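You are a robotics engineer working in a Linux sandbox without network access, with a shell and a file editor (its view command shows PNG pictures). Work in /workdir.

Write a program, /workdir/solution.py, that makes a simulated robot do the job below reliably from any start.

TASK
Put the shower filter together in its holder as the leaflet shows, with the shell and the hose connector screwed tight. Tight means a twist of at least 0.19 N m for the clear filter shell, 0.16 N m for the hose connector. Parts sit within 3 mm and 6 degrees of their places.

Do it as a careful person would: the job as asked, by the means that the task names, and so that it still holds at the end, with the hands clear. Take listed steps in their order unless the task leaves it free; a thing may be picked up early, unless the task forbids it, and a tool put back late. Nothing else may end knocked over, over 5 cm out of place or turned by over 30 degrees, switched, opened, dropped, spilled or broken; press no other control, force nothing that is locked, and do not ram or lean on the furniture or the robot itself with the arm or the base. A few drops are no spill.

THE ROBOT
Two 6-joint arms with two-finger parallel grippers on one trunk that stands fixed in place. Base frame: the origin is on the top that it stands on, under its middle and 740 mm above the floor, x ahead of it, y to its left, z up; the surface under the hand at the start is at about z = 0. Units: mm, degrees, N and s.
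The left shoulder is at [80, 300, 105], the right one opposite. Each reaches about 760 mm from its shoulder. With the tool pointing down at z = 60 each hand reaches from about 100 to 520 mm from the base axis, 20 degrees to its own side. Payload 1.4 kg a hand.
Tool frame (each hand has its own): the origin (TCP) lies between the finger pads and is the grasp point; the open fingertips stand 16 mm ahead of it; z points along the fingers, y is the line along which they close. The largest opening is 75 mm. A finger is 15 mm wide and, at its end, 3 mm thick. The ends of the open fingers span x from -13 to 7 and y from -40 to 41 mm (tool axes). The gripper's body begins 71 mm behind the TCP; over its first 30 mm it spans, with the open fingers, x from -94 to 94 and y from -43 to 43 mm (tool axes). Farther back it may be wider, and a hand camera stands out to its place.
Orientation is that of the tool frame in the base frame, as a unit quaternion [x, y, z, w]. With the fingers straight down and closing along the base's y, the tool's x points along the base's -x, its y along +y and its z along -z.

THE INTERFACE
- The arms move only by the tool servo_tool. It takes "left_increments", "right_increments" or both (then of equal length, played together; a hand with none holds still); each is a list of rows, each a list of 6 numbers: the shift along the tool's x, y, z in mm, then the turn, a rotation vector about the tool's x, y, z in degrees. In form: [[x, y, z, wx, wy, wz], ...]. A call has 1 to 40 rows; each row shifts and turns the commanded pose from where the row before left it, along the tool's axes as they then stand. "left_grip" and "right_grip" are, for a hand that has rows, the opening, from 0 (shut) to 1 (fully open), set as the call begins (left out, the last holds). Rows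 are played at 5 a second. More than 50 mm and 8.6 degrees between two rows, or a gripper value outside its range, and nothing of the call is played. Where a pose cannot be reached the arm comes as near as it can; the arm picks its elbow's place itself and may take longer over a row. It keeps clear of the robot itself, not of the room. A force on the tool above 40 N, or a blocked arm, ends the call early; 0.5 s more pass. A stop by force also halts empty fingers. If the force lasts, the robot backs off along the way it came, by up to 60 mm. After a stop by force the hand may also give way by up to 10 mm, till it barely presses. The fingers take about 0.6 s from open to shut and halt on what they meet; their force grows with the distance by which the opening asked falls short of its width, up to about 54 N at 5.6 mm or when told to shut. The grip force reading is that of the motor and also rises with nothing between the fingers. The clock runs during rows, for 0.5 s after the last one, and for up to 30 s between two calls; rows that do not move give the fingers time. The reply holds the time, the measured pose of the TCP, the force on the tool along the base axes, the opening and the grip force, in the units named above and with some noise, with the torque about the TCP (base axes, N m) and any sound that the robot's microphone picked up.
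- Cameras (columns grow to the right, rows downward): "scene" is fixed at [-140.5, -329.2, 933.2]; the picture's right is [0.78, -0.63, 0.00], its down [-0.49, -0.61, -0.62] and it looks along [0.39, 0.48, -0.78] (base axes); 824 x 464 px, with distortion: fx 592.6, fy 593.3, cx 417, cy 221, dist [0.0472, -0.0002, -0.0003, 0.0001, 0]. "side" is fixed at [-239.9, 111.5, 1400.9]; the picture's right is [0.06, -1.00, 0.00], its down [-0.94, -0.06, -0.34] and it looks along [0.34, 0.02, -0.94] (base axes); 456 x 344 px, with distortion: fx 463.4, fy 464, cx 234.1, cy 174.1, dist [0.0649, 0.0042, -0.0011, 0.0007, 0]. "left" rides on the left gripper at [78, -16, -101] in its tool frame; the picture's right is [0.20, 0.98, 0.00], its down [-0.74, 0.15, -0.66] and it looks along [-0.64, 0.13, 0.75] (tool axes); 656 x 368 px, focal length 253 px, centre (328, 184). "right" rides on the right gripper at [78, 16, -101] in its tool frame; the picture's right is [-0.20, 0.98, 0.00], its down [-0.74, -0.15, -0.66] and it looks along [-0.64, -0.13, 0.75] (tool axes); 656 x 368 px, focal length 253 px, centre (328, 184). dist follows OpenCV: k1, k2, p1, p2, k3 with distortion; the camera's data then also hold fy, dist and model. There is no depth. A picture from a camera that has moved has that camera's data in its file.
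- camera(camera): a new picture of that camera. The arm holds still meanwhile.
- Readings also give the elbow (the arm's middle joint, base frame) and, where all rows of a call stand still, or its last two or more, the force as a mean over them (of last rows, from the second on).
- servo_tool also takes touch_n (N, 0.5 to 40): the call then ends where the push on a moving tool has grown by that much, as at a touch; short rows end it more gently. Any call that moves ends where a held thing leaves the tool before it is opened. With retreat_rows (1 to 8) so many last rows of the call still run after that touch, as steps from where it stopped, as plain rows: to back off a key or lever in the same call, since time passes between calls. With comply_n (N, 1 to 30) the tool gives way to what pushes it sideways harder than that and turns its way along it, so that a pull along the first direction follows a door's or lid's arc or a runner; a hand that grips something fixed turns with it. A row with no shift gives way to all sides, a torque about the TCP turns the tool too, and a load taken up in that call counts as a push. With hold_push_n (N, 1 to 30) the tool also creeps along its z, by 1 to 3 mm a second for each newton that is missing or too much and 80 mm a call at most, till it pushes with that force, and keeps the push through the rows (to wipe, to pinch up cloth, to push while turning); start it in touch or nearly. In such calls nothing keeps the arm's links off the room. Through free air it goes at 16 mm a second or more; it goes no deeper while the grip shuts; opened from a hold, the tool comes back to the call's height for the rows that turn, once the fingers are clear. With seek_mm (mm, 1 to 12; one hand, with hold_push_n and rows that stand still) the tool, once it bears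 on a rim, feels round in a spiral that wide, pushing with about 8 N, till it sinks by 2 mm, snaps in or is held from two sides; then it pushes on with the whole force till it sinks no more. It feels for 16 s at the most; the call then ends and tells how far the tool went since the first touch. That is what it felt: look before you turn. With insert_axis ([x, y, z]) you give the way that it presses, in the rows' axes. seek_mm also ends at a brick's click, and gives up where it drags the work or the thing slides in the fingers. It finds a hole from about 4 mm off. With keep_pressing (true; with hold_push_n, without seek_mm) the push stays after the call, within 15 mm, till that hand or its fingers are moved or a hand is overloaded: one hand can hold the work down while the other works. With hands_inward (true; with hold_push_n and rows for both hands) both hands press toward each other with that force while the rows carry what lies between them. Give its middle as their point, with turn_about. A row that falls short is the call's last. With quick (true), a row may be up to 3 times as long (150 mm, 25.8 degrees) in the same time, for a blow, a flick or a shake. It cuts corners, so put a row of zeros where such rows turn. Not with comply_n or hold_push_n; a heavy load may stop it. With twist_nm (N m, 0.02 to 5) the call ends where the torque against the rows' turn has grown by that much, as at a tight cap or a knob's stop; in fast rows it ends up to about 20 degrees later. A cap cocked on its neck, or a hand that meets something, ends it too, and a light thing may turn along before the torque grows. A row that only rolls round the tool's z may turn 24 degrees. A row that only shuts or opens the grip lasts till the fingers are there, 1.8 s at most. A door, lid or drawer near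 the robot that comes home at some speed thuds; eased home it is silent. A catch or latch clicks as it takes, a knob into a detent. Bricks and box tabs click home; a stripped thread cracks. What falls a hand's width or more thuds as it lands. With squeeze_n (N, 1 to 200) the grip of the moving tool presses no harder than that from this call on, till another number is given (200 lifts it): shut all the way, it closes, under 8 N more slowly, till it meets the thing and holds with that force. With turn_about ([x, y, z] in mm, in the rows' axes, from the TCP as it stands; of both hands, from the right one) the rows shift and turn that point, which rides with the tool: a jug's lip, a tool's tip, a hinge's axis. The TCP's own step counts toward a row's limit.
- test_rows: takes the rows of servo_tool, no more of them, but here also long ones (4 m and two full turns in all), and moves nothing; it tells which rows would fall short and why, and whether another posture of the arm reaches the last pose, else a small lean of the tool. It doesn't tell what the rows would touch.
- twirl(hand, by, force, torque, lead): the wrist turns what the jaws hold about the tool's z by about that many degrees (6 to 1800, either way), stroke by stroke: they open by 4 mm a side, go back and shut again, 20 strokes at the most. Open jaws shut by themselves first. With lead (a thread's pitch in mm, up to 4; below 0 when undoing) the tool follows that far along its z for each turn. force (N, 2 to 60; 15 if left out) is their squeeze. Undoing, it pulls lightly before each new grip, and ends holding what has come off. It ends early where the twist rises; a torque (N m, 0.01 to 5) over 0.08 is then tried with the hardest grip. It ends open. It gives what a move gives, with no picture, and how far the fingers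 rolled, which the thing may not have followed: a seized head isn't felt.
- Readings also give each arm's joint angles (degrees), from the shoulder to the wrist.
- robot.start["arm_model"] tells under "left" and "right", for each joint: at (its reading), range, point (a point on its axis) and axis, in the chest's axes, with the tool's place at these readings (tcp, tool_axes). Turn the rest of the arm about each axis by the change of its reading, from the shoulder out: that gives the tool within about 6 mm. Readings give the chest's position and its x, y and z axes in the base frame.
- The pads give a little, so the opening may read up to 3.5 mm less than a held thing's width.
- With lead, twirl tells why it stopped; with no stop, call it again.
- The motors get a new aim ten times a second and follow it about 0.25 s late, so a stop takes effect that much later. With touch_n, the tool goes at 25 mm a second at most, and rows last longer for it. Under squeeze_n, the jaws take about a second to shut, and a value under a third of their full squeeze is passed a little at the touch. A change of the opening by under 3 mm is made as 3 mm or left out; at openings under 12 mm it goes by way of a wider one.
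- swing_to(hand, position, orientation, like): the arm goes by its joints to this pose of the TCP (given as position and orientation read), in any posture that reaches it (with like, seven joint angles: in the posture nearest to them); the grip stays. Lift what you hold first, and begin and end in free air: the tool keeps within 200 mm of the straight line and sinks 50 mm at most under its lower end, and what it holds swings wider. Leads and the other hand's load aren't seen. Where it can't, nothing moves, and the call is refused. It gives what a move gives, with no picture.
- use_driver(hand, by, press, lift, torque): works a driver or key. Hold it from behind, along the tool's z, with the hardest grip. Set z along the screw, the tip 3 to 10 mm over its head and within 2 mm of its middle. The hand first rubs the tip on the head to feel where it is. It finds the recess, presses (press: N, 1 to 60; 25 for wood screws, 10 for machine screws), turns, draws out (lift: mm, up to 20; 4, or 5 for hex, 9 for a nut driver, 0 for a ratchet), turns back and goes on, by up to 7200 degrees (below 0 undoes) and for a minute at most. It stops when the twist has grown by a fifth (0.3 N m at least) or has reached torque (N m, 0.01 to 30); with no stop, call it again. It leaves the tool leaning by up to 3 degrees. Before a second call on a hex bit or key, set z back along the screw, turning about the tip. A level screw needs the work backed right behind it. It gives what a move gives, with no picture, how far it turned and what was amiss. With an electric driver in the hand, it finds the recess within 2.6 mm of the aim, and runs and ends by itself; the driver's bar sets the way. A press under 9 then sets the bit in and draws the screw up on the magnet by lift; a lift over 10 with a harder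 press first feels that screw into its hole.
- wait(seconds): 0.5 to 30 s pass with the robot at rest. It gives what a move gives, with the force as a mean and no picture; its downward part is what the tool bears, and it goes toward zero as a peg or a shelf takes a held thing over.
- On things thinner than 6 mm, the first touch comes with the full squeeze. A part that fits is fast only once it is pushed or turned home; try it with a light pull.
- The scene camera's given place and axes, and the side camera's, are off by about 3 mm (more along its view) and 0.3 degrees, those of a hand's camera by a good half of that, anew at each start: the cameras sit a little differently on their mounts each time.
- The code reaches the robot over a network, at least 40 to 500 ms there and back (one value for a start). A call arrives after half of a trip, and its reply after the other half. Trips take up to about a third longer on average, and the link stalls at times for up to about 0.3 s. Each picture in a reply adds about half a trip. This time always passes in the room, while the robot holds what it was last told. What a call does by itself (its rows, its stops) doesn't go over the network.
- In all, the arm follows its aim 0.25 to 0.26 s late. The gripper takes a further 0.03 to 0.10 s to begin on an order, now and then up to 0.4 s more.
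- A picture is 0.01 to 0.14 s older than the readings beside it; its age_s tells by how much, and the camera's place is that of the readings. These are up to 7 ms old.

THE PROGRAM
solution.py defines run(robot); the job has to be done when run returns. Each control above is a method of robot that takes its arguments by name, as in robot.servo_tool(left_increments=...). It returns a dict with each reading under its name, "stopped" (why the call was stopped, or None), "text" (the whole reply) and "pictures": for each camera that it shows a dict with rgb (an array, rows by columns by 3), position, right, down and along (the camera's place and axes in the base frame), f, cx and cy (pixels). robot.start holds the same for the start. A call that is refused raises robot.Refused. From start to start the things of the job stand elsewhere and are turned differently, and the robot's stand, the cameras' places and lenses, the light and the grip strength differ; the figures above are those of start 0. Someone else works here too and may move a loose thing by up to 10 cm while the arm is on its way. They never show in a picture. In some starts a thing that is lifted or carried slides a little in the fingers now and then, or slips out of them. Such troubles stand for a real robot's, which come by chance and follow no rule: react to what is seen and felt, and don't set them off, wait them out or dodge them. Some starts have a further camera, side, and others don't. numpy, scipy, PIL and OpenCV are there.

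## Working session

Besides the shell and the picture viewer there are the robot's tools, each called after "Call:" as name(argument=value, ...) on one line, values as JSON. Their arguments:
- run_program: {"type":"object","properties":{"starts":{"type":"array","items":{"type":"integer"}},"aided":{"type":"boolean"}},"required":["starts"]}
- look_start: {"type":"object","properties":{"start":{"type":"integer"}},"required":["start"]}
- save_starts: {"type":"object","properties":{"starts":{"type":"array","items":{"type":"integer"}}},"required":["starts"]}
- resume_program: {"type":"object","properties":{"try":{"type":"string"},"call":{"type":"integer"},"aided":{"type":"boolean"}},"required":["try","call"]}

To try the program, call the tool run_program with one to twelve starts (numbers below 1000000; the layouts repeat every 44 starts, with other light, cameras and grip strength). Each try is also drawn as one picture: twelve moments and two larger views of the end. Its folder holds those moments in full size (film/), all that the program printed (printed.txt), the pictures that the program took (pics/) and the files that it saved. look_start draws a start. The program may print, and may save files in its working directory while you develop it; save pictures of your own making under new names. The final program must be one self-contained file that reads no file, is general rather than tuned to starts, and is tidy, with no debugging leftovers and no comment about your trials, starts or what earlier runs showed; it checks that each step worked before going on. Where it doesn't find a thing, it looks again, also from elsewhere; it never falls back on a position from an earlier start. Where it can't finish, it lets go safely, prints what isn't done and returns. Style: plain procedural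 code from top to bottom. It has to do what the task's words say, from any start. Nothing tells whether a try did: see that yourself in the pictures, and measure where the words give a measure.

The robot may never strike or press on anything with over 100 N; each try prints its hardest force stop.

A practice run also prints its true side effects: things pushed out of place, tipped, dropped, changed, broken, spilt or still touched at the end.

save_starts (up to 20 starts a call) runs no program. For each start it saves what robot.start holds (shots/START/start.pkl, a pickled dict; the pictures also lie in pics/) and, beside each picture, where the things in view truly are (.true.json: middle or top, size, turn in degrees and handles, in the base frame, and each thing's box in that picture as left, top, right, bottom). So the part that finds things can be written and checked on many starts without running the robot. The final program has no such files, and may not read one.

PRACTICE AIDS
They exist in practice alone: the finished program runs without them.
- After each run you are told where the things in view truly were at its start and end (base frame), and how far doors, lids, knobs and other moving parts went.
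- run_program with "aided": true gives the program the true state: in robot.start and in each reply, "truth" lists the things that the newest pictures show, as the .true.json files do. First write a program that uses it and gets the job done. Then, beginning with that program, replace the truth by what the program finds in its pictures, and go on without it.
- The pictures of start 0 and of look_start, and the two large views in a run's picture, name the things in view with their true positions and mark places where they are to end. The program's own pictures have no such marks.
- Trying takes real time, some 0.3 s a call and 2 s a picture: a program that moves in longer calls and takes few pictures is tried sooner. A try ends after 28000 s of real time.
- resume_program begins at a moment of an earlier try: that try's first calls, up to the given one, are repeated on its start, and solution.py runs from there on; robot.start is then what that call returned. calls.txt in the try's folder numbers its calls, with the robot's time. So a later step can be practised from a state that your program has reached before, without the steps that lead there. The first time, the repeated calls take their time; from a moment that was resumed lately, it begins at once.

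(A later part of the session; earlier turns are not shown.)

View /workdir/v/a.png

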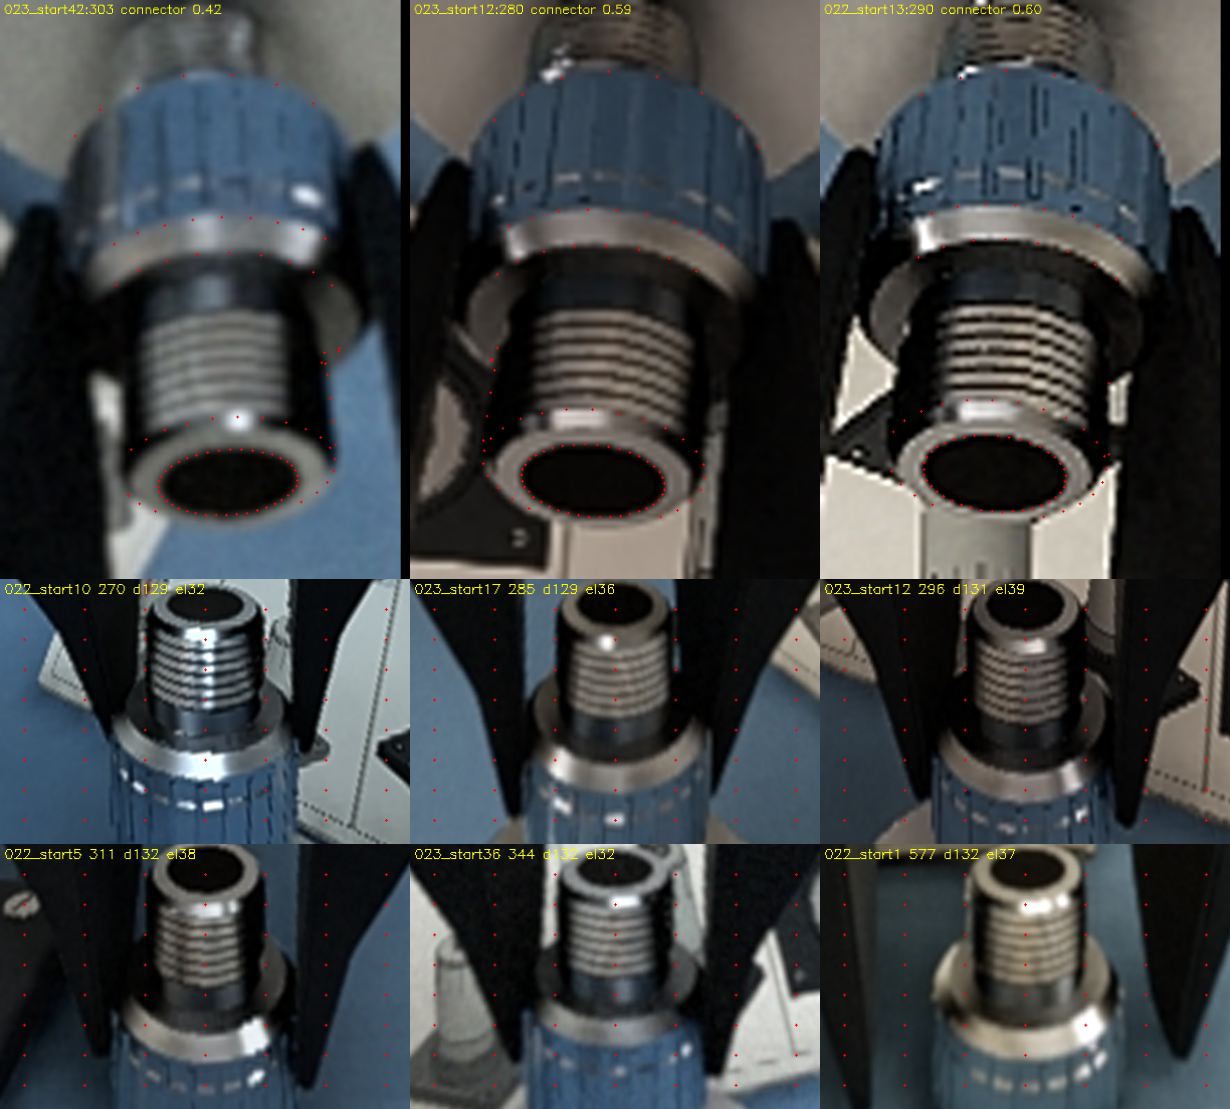

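```bash
cd /workdir && ls && wc -l lib/*.py && cat lib/c_motion.py
```

```text
bi.py
bu.py
build.py
cal1.pkl
cal1.py
cal2.py
cal3.py
cal4.py
cal5.py
ch1.py
ch2.py
cv.py
det.py
det2.py
dev.py
devp
edit.py
env.py
fr.py
holders_0.pkl
holders_22.pkl
kin0.py
lay.py
lf.py
lg.sh
lib
lib_021
lib_022
log.txt
mk.py
mont.py
o1
o2
ov.py
ov2.py
pa.py
pd.py
pf.py
pics
pl.py
probe.py
probe2.py
probe3.py
probe4.py
probe5.py
probeS.pkl
pv.py
rc.py
rec.py
runs
shots
shp.py
sl.py
solution.py
src
st.py
start0
t1.py
t2.py
t3.py
top.py
tr.py
tt.py
v
w1.py
w2.py
w3.py
w4.py
  160 lib/a_kin.py
  131 lib/b_things.py
  207 lib/c_motion.py
  288 lib/d_vision.py
  351 lib/e_find.py
  594 lib/f_job.py
 1731 total
# ---------------------------------------------------------------- moving

# How far the command has to lead each joint against its friction, rising and falling.
USUAL_DRAG = np.array([[0.42, 0.9, 0.75, 0.95, 0.8, 0.8], [-0.42, -0.9, -1.25, -0.95, -0.8, -0.8]])
PAD_MIDDLE = np.array([-3.0, 0.0, 8.0])
LIFTED = np.array([0.0, 5.0, -10.0, -15.0, 0.0, 0.0])
RAISED = np.array([0.0, -22.0, -8.0, -12.0, 0.0, 0.0])


def take_readings(reply):
    job.reply = reply
    for hand, arm in job.arms.items():
        q = read_joints(reply, hand)
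        arm.heading = np.where(np.abs(q - arm.q) > 0.06, np.sign(q - arm.q), arm.heading)
        arm.q, arm.opening = q, reply[hand + "_grip_width"]


def stay(hand):
    """Makes the arm's present pose the commanded one."""
    arm = job.arms[hand]
    arm.aim = arm.q
    try:
        take_readings(job.robot.swing_to(hand=hand, position=job.reply[hand + "_position"], like=job.reply[hand + "_joint angles"],
                                         orientation=job.reply[hand + "_orientation"]))
    except job.robot.Refused:
        arm.aim = arm.q + np.where(arm.heading > 0, *USUAL_DRAG)


def command(hand, aims, opening=None, **options):
    """Plays commanded joint angles, a row each. Returns why the robot stopped early, or None."""
    arm = job.arms[hand]
    rows = []
    for a, b in zip([arm.aim, *aims], aims):
        for count in range(2, 200):
            poses = tool_pose(hand, np.linspace(a, b, count))
            steps = nudge_of(inv(poses[:-1]) @ poses[1:])
            if norm(steps[:, :3], axis=1).max() < 48 and norm(steps[:, 3:], axis=1).max() < 8.3:
                break
        rows += steps.tolist()
    if opening is not None:
        options[hand + "_grip"] = float(np.clip(opening / FULL_OPENING, 0, 1))
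    for first in range(0, len(rows), 40):
        take_readings(job.robot.servo_tool(**{hand + "_increments": rows[first:first + 40]}, **options))
        stopped = job.reply["stopped"]
        if stopped:
            arm.aim = arm.q
            if arm.load or "left the tool" not in stopped:
                return stopped
            return command(hand, aims[norm(aims - arm.q, axis=1).argmin():], None, **options)
        if "out of reach" in job.reply["text"]:
            arm.barred.append(true_joints(hand))
            stay(hand)
            return "the %s arm does not get any farther" % hand
    arm.aim = aims[-1]
    return None


def follow(hand, path, free=True, rest=3, **options):
    """Leads the arm through true joint angles. In free air it also learns the joints' friction."""
    arm = job.arms[hand]
    at, heading, aims = arm.q, arm.heading, []
    for q in path:
        step = q - at - joint_error(hand, q, heading)
        if aims and np.abs(step).max() < 0.04:
            aims.append(aims[-1])
            continue
        moving = np.abs(step) > 0.04
        heading = np.where(moving, np.sign(step), heading)
        at = np.where(moving, q - joint_error(hand, q, heading), at)
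        aims.append(at + np.where(moving, np.where(heading > 0, *arm.drag), arm.drag.mean(0)))
    aims = np.clip(aims + aims[-1:] * rest, LOW + 0.8, HIGH - 0.8)
    stopped = command(hand, aims, **options)
    if free and not stopped:
        for way, sign in enumerate((1, -1)):
            lead = np.clip(arm.aim - arm.q, USUAL_DRAG[way] - 1.5, USUAL_DRAG[way] + 1.5)
            arm.drag[way] += 0.6 * (moving & (heading == sign)) * (lead - arm.drag[way])
    return stopped


def go(hand, path, **options):
    """Follows a path that has to be free."""
    stopped = follow(hand, path, **options)
    if stopped:
        raise Trouble(stopped)


def slopes_at(hand, point):
    """How a point that rides with the tool moves for each degree of each joint."""
    q = true_joints(hand)
    places = apply(tool_pose(hand, q + 0.01 * np.eye(7, 6)), point[None])[:, 0]
    return (places[:6] - places[6]).T / 0.01


def aside(hand, point, place):
    """The way from a point that rides with the tool to a place, and its slopes: z counts along the shoulder's sweep."""
    slopes, shear = slopes_at(hand, point), np.eye(3)
    shear[:2, 2] = -slopes[:2, 1] / slopes[2, 1]
    return shear @ (place - apply(true_tool(hand), point[None])[0]), shear @ slopes


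def trim(hand, point, place, within, deep=1.5):
    """Brings a point that rides with the tool to a place: sideways by the wrist, up and down by the shoulder.

    A joint that is to move only a little takes a run-up, for from rest it would stick or jump.
    """
    limit = norm(aside(hand, point, place)[0][:2]) + 5
    for _ in range(8):
        error, slopes = aside(hand, point, place)
        if norm(error[:2]) < within and abs(error[2]) < deep or norm(error[:2]) > limit:
            break
        step = np.zeros(6)
        step[3:5] = np.linalg.lstsq(np.vstack([slopes[:2, 3:5], 0.2 * np.eye(2)]), np.r_[error[:2], 0, 0], rcond=None)[0]
        step = np.where(np.abs(step) * norm(slopes[:2], axis=0) < 0.5 * within, 0, step.clip(-2.5, 2.5))
        left = error[2] - slopes[2] @ step
        step[1] = np.clip(left / slopes[2, 1], -2.5, 2.5) if abs(left) > 0.9 * deep else 0
        run_up = np.where(np.abs(step) < 0.6, -0.7 * np.sign(step), 0)
        run_up[1] = min(step[1], 0) - 0.6 if step[1] and step[1] < 0.6 else 0
        go(hand, true_joints(hand) + ([run_up] * 3 + [step] if run_up.any() else [step]))


def settle(hand, goal, within):
    """Corrects the arm till its pads are that many mm from where the goal puts them."""
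    if np.abs(goal - true_joints(hand)).max() > 0.5:
        go(hand, [goal])
    trim(hand, PAD_MIDDLE, apply(tool_pose(hand, goal), PAD_MIDDLE[None])[0], within)


def joint_line(hand, corners, pace=1.0):
    """Joint angles in short steps from the first corner through the others."""
    path = []
    for a, b in zip(corners[:-1], corners[1:]):
        places = tool_pose(hand, np.linspace(a, b, 9))[:, :3, 3]
        steps = max(norm(np.diff(places, axis=0), axis=1).max() * 8 / 28, np.abs(b - a).max() / 7,
                    (abs(b[0] - a[0]) + abs((b - a)[1:4].sum()) + np.abs(b - a)[4:].sum()) / 7.5) / pace
        path.extend(np.linspace(a, b, int(steps) + 2)[1:])


def straight_line(hand, pose, step):
    start = true_tool(hand)
    change = nudge_of(inv(start) @ pose)
    steps = int(max(norm(change[:3]) / step, norm(change[3:]) / 5)) + 1
    path = joints_for(hand, start @ nudge(np.outer(np.arange(1, steps + 1) / steps, change)))
    if joint_room(hand, path).min() < -1:
        raise Trouble("the arm does not reach along its way")
    return path


def glide(hand, pose, step=10.0, within=None, **options):
    """Moves the tool in a straight line."""
    path = straight_line(hand, pose, step)
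    go(hand, path, **options)
    if within:
        settle(hand, path[-1], within)


def detours(hand, q):
    """Postures over the given one by which the arm can leave it or come to it."""
    raised = RAISED + [q[0], 0, 0, 0, 0.5 * q[4], q[5]]
    above = joints_for(hand, rise(45.0) @ tool_pose(hand, q))
    lift = [above] if joint_room(hand, above) > 2 else []
    return [[], lift, [q + 0.3 * (raised - q)], lift + [q + 0.6 * (raised - q)], lift + [raised],
            lift + [raised, RAISED + [q[0], 0, 0, 0, 0, 0]]]


def travel(hand, goal, opening=None, within=None):
    """Moves the arm to true joint angles by the shortest way that keeps clear of everything."""
    arm, start = job.arms[hand], true_joints(hand)
    paths = [joint_line(hand, [start, *leave, *come[::-1], goal], 0.6 if arm.load else 1.0)
             for leave in detours(hand, start) for come in detours(hand, goal)]
    best, least = None, np.inf
    for path in sorted(paths, key=len):
        fine = np.vstack([np.linspace(a, b, 2, endpoint=False) for a, b in zip([start, *path], path)] + [goal])
        gaps = clearance(hand, fine, max(arm.opening, opening or 0), arm.load)
        places = tool_pose(hand, fine)[:, :3, 3]
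        gone = np.r_[0, norm(np.diff(places, axis=0), axis=1).cumsum()]
        wanted = np.minimum(25.0, np.minimum(gaps[0] + 0.15 * gone, gaps[-1] + 0.15 * (gone[-1] - gone)) - 3)
        lack = max((wanted - gaps).max(), 0) + 10 * max(min(gaps[0], gaps[-1], 5) - gaps.min() - 3, 0)
        away = [norm(places[:, :2] - places[end, :2], axis=1) + places[end, 2] - 12 for end in (0, -1)]
        lack += 0.1 * max((np.minimum(np.minimum(*away), 160 if arm.load else 130) - places[:, 2]).max(), 0)
        if lack < least:
            best, least = path, lack
        if lack == 0:
            break
    if least > 45:
        raise Trouble("no free way for the %s arm" % hand)
    go(hand, best, opening=opening)
    if within:
        settle(hand, goal, within)


def parked(hand):
    return RAISED + [45 * SIDE[hand], 0, 0, 0, 0, 0]


def park(hand):
    if np.abs(true_joints(hand) - parked(hand)).max() > 8:
        travel(hand, parked(hand))


def set_grip(hand, opening, squeeze=200, rows=4):
    """Works the fingers while the arm rests."""
    arm = job.arms[hand]
    command(hand, np.tile(arm.q + arm.drag.mean(0), (rows, 1)), opening, squeeze_n=squeeze)
    return arm.opening
```

```bash
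cd /workdir && cat lib/b_things.py && cat build.py && cat edit.py && cat devp/hook.py devp/wrap.py
```

```text
# ---------------------------------------------------------------- the things of the job

def shape(solids, rings, walls, leans=(), **more):
    """A turned thing along its z: solids (r, z0, z1), rings (z, r, points, tone) and walls (r, z0, z1, points, tone).

    The tone is 1 where the inner side of an edge is the brighter one, -1 where it is the darker one, else 0.
    """
    return SimpleNamespace(solids=solids, rings=rings, walls=walls, leans=leans, radius=max(s[0] for s in solids),
                           height=max(s[2] for s in solids), **more)


BENCH = np.array([[-370.0, -700.0], [480.0, 700.0]])  # From the holder, which is screwed to it; walls stand beyond it.
PLATE = np.array([49.8, 64.75, 10.0])
LEAFLET = np.array([96.5, 210.0, 265.0])
SHAPES = {
    "holder": shape([(35.5, 10, 28), (29.2, 28, 47.7), (25.3, 47.7, 60)],
                    [(10, 35.5, 24, -1), (28, 35.5, 32, 1), (47.7, 29.2, 32, 1), (60, 25.3, 48, 1), (60, 22.1, 48, -1)],
                    [(35.5, 10, 28, 3, -1), (29.2, 28, 47.7, 4, 0), (25.3, 47.7, 60, 3, 0)]),
    "strainer": shape([(21, 0, 5), (6.2, 5, 28)],
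                      [(0, 21, 32, 0), (5, 21, 40, 0), (5, 17.8, 32, 0), (28, 5.8, 20, 1)], [(6.1, 5, 28, 8, 0)],
                      hold=19.0, width=12.5, seat=50.0, gates=[(60.0, "holder", 0.6)], squeeze=25, leans=(25, 50)),
    "core": shape([(12.8, 0, 75)], [(0.2, 12.7, 32, -1), (74.8, 12.7, 32, 0), (75, 7, 20, -1)], [(12.7, 0, 75, 20, -1)],
                  hold=50.0, width=26.0, seat=55.0, gates=[(78.0, "strainer", 0.6)], squeeze=25),
    "sleeve": shape([(20.5, 0, 75)], [(0, 20.5, 40, 0), (75, 20.5, 40, 1), (75, 14.2, 28, -1)], [(20.5, 0, 75, 20, 0)],
                    hold=48.0, width=41.0, seat=55.0, gates=[(130.0, "core", 0.9), (60.0, "holder", 1.3)], squeeze=20),
    "shell": shape([(29.1, 0, 83.5), (29, 83.5, 87), (27, 87, 89), (9.2, 89, 100), (8, 100, 101)],
                   [(0, 29.2, 56, 0), (83.5, 29, 48, 0), (87, 29.1, 48, 0), (89, 27.1, 48, 0), (99.9, 9.5, 20, 0), (101, 8.1, 20, 0)],
                   [(29.15, 0, 48, 14, 1), (29.35, 52, 83, 10, 1), (9.3, 90, 100, 4, 0)],
                   hold=58.0, width=59.0, seat=50.0, gates=[(130.0, "sleeve", 1.5), (60.0, "holder", 0.7)], squeeze=35,
                   pitch=3.0, thread=9.0, running=25, tight=0.5),
    "connector": shape([(14.7, 0, 17.3), (12.7, 17.3, 19.6), (9.9, 19.6, 34.8), (8.6, 34.8, 36)],
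                       [(0, 14.7, 20, 0), (17.3, 14.8, 36, 1), (19.6, 12.7, 28, -1), (34.8, 9.8, 28, 1), (36, 6.3, 40, -1)],
                       [(15, 0, 16, 5, 0), (10, 22, 34.6, 5, 0)],
                       hold=14.5, width=30.0, seat=139.0, gates=[(151.0, "shell", 0.6)], squeeze=30,
                       leans=(22,), pitch=1.8, thread=10.0, running=35, tight=0.42),
}
PARTS = ["strainer", "core", "sleeve", "shell", "connector"]
SCREWED = PARTS[3:]


# ---------------------------------------------------------------- keeping clear

FINGER_BALLS = np.array([(-11, 1.5, 14, 2), (5, 1.5, 14, 2), (-23, 3, 0, 4), (6, 2.5, 0, 3), (-41, 6, -20, 7),
                         (-18, 5, -20, 6), (5, 4, -20, 5), (-58, 8, -40, 10), (-30, 9, -40, 10), (2, 8, -40, 9),
                         (-76, 11, -62, 14), (-52, 12, -61, 14), (-27, 12, -60, 14), (-2, 13, -60, 14)], float)
PALM_BALLS = np.array([(x, y, -83, 14) for x in (-80, -55, -30, -5) for y in (-38, -13, 13, 38)]
                      + [(-44, 0, -118, 33), (-44, 0, -160, 35), (15, 0, -122, 9), (45, 0, -112, 12)], float)
WRIST_BALLS = np.array([(58, 0, -74, 41), (52, 0, -20, 40), (0, 0, 0, 44)], float)
MAST_BALLS = np.array([(0, 0, 10, 52), (0, 0, 60, 40)] + [(-0.3 * z, 0, 60 + z, 27) for z in range(30, 580, 30)]
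                      + [(-120, 0, 670, 60), (-130, 0, 770, 58)], float)


def arm_balls(hand, q, opening, load=None):
    """Balls that cover the hand, the forearm and a load (name, pose in the tool): their middles and radii."""
    _, elbow, wrist, tool = arm_points(hand, q)
    finger = FINGER_BALLS + [0, opening / 2, 0, 0]
    balls = [finger, finger * [1, -1, 1, 1], PALM_BALLS, [(79, -16 * SIDE[hand], -101, 18)]]
    if load:
        for r, z0, z1 in SHAPES[load[0]].solids:
            rim = apply(load[1] @ spin(np.arange(0, 360, 45)), np.outer(np.linspace(z0, z1, 3), UP) + [r - 1, 0, 0])
            balls.append(np.c_[rim.reshape(-1, 3), np.ones(24)])
    balls = np.vstack(balls)
    forearm = elbow[..., None, :] + np.linspace(0, 0.8, 5)[:, None] * (wrist[..., :3, 3] - elbow)[..., None, :]
    return (np.concatenate([apply(tool, balls[:, :3]), apply(wrist, WRIST_BALLS[:, :3]), forearm], -2),
            np.r_[balls[:, 3], WRIST_BALLS[:, 3], 52, 42, 40, 40, 40])


def stand_balls(hand, q):
    """Balls that cover an arm's foot and upper arm."""
    shoulder, elbow, _, _ = arm_points(hand, q)
    balls = [(*foot(hand)[:2], z, 48) for z in (30, 70)]
    return np.array(balls + [(*p, 44) for p in np.linspace(shoulder, elbow, 7)])


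def distance_to(name, pose, points):
    p = (points - pose[:3, 3]) @ pose[:3, :3]
    out, z = np.hypot(p[..., 0], p[..., 1]), p[..., 2]
    if name == "leaflet":
        face = (-p[..., 0] - LEAFLET[0] + 0.506 * z) / np.hypot(1, 0.506)
        sides = [(face, p[..., 0] - LEAFLET[0], np.abs(p[..., 1]) - LEAFLET[1], z - LEAFLET[2])]
    else:
        sides = [(out - r, z0 - z, z - z1) for r, z0, z1 in SHAPES[name].solids]
    if name == "holder":
        sides.append((np.abs(p[..., 0]) - PLATE[0], np.abs(p[..., 1]) - PLATE[1], z - PLATE[2] - 2))
    return np.min([norm(np.maximum(s, 0), axis=0) + np.minimum(np.max(s, 0), 0) for s in sides], 0)


def berth(name):
    """The extra room that a thing gets: the leaflet and the open stack in the holder topple easily."""
    return 12.0 if name == "leaflet" or name in job.seated[1:] and "shell" not in job.seated else 0.0


def bench():
    """The corners of the bench's top, as far as they are known."""
    return BENCH + job.things["holder"][:2, 3] if "holder" in job.things else np.array([[-200.0, -900.0], [800.0, 900.0]])


def clearance(hand, q, opening, load=None, close=(), planned=False):
    """The least distance of the arm from the table, the walls, the things and the rest of the robot.

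    It may come close to what is named in close; with "fingertips" there, these may wedge in beside anything.
    For a move that is only planned, the other arm counts as parked.
    """
    middles, radii = arm_balls(hand, np.nan_to_num(q), opening, load)
    gaps = np.minimum(middles[..., 2] + (6.0 if "table" in close else 0.0), (bench()[1] + 45 - middles[..., :2]).min(-1))
    wedge = np.zeros(len(radii))
    wedge[[*range(7), *range(len(FINGER_BALLS), len(FINGER_BALLS) + 7)]] = 22.0 * ("fingertips" in close)
    for name, pose in job.things.items():
        allowed = 8.0 if name in close else wedge * (name not in job.seated) - berth(name)
        gaps = np.minimum(gaps, distance_to(name, pose, middles) + allowed)
    other = other_hand(hand)
    posture = parked(other) if planned else true_joints(other)
    robot = np.vstack([MAST_BALLS[:14], stand_balls(other, posture), stand_balls(hand, posture)[:2] - [0, 0, 0, 8],
                       np.column_stack(arm_balls(other, posture, FULL_OPENING))[::-1][:25]])
    squares = (middles ** 2).sum(-1)[..., None] + (robot[:, :3] ** 2).sum(1) - 2 * middles @ robot[:, :3].T
    gaps = np.minimum(gaps, (np.sqrt(np.abs(squares)) - robot[:, 3] - 5).min(-1))
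    gaps = np.minimum(gaps, norm(np.maximum(np.abs(np.abs(middles - [60, 0, 0]) - [0, 300, 0]) - [22, 98, 46], 0), axis=-1) - 16)
    shoulder, elbow, _, _ = arm_points(hand, np.nan_to_num(q))
    for share in (0, 0.2, 0.4, 0.6):
        own = norm(middles[..., :-5, :] - (shoulder + share * (elbow - shoulder))[..., None, :], axis=-1) - 50
        gaps[..., :-5] = np.minimum(gaps[..., :-5], own)
    gaps = (gaps - radii).min(-1)
    for barred in job.arms[hand].barred:
        gaps = np.minimum(gaps, norm(np.nan_to_num(q - barred) * [1, 1, 1, 0.6, 0.6, 0.2], axis=-1) - 3)
    return gaps


def other_hand(hand):
    return "left" if hand == "right" else "right"


import sys,glob
files=sorted(glob.glob('/workdir/lib/[a-z]_*.py'))
extra=sys.argv[1:]
src=''.join(open(f).read() for f in files)+''.join('\n\n'+open(f).read() for f in extra)
open('/workdir/solution.py','w').write(src.rstrip()+'\n')
print(len(src.splitlines()),'lines')
def sub(f,a,b):
    f='/workdir/lib/'+f if not f.startswith(('/','devp')) else f
    s=open(f).read(); assert s.count(a)==1,(f,s.count(a),a); open(f,'w').write(s.replace(a,b))
def func(f,name,new):
    """replace a top-level function"""
    import re
    f='/workdir/lib/'+f
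    s=open(f).read(); m=re.search(r'^def %s\(.*?(?=^\S|\Z)'%name,s[s.index('def %s('%name):],re.S|re.M)
    i=s.index('def %s('%name); rest=s[i:]; k=re.search(r'\n\n\n(?=\S)',rest)
    j=i+(k.start() if k else len(rest.rstrip('\n')))
    if new.strip(): s=s[:i]+new.strip('\n')+s[j:]
    else: s=s[:i]+s[j+3:]
    open(f,'w').write(s)
import pickle, time, sys, os, traceback
np.set_printoptions(precision=2, suppress=True, linewidth=200)
LOG = open('log.txt', 'w')
_print = print
def print(*a):
    _print('%6.1f' % (job.reply['time'] if hasattr(job, 'reply') else 0), *a, file=LOG); LOG.flush()
    if a and isinstance(a[0], str) and not a[0].startswith(' '): _print(*a)
SNAP = {}; REC = []; FITS = []; NPIC = [0]
class Wrap:
    def __init__(s, r): s.r = r; s.start = r.start; s.Refused = r.Refused
    def __getattr__(s, k):
        def f(**kw):
            out = getattr(s.r, k)(**kw)
            REC.append((k, kw, {a: b for a, b in out.items() if a != 'pictures'}))
            if k == 'camera':
                NPIC[0] = len(REC)
                SNAP[len(REC)] = pickle.dumps({a: b for a, b in vars(job).items() if a not in ('robot', 'reply')})
                for t in out.get('truth', []): TRUTH[t['name']] = t
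            if out.get('stopped') or 'out of reach' in out.get('text', '') or 'ound' in out.get('text', '') or 'hear' in out.get('text', ''): print('  REPLY', len(REC), out.get('stopped'), [l for l in out['text'].split('\n') if not l.startswith(('left_', 'right_', 'chest', 'time'))])
            return out
        return f
TRUTH = {}
def overlay(view, name, poses, others, size=330):
    uvs = [traced(view, name, p, others)[1] for p in poses]
    al = np.vstack(uvs + [pixels(view, apply(inv(view.pose) @ poses[-1], np.zeros((1, 3)))).clip(0, 300)][:0 if len(uvs[-1]) else 1])
    h, w = view.free.shape
    if not len(al): al = np.array([[0, 0], [w, h]])
    lo = np.maximum(al.min(0) - 12, 0).astype(int); hi = np.minimum(al.max(0) + 12, [w, h]).astype(int)
    sc = size / max(hi - lo)
    im = cv2.resize(np.ascontiguousarray(view.rgb[lo[1]:hi[1], lo[0]:hi[0], ::-1]), None, fx=sc, fy=sc, interpolation=cv2.INTER_CUBIC)
    for k, uv in enumerate(uvs):
        for p in (uv - lo + .5) * sc - .5: cv2.circle(im, (int(round(p[0])), int(round(p[1]))), 1, (0, 0, 255) if k == len(uvs) - 1 else (0, 255, 0), -1)
    return im
_locate = locate
def locate(view, name, expected, spread, reach, trials=None, others=None):
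    fit = _locate(view, name, expected, spread, reach, trials, others)
    oth = dict(in_view() if others is None else others)
    FITS.append(dict(pic=NPIC[0], name=name, camera=view.camera, vpose=view.pose, free=np.packbits(view.free), expected=expected, spread=spread, reach=reach, trials=trials, others=oth, pose=fit.pose, support=fit.support, caller=sys._getframe(1).f_code.co_name))
    print('  fit', len(FITS) - 1, 'pic', NPIC[0], view.camera, FITS[-1]['caller'], name, 'sup %.2f' % fit.support, fit.points, nudge_of(inv(expected) @ fit.pose).round(1), 'at', fit.pose[:3, 3].round(1))
    return fit
def dump():
    pickle.dump(dict(rec=REC, fits=FITS), open('log.pkl', 'wb'))
NAMES = {'filter strainer': 'strainer', 'carbon core': 'core', 'pleated sleeve': 'sleeve', 'clear filter shell': 'shell', 'hose connector': 'connector'}
def truepose(t):
    if t['name'] == 'leaflet': return frame([*t['centre'][:2], 0], turn(2, t['yaw'] + 90))
    if t['tilt'] < 5: return frame([*t['centre'][:2], 0])
    R = turn(2, t['yaw'] + 180) @ turn(1, 90)
    return frame(np.array(t['centre']) - R[:, 2] * SHAPES[NAMES[t['name']]].height / 2, R)
_run = run
_detect = detect
def detect(name, views):
    p, sc = _detect(name, views)
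    print('  detect', name, 'pic', NPIC[0], [v.camera for v in views], '%.2f' % sc, None if p is None else (middle_of(name, p).round(), p[:3, 2].round(1)), [(t['centre'], t['tilt']) for n, t in TRUTH.items() if NAMES.get(n, n) == name])
    return p, sc
def _traced(f):
    def g(*a, **k):
        print('  >>', f.__name__, [x for x in a if isinstance(x, (str, bool))], 'call', len(REC))
        return f(*a, **k)
    return g
for _n in 'take put_down seat screw recover find inspect review_stack learn_arm let_go'.split(): globals()[_n] = _traced(globals()[_n])
def run(robot):
    w = Wrap(robot)
    try: _run(w)
    except Exception: print(traceback.format_exc()[-1200:])
    print('  errors', {h: a.errors[0].round(1) for h, a in job.arms.items()}, job.things.get('holder', np.eye(4))[:3, 3], job.shift[:3, 3])
    pickle.dump(dict(snap=SNAP, rec=REC, fits=FITS, start={k: v for k, v in robot.start.items() if k != 'pictures'}), open('log.pkl', 'wb'))
PATIENCE = 2
def save_state():
    os.makedirs('state', exist_ok=True)
    pickle.dump({k: v for k, v in vars(job).items() if k not in ('robot', 'reply')}, open('state/%d.pkl' % (len(REC) + BASE), 'wb'))
BASE = 0
def _saving(f):
    def g(*a, **k):
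        save_state(); print('  STATE', len(REC) + BASE, a)
        return f(*a, **k)
    return g
_assemble = assemble
_recover = recover
def recover():
    _recover()
    if len(job.troubles) > 6: job.troubles += ['x'] * PATIENCE
fetch = _saving(fetch); screw = _saving(screw); seat = _saving(seat)
def resume(robot, rundir, call, then):
    global BASE
    BASE = call
    vars(job).update(pickle.load(open('/workdir/runs/%s/state/%d.pkl' % (rundir, call), 'rb')))
    job.robot = Wrap(robot); job.reply = dict(robot.start); job.reply.setdefault('time', 0)
    try: then()
    except Exception: print(traceback.format_exc()[-1200:])
    pickle.dump(dict(snap=SNAP, rec=REC, fits=FITS), open('log.pkl', 'wb'))
```

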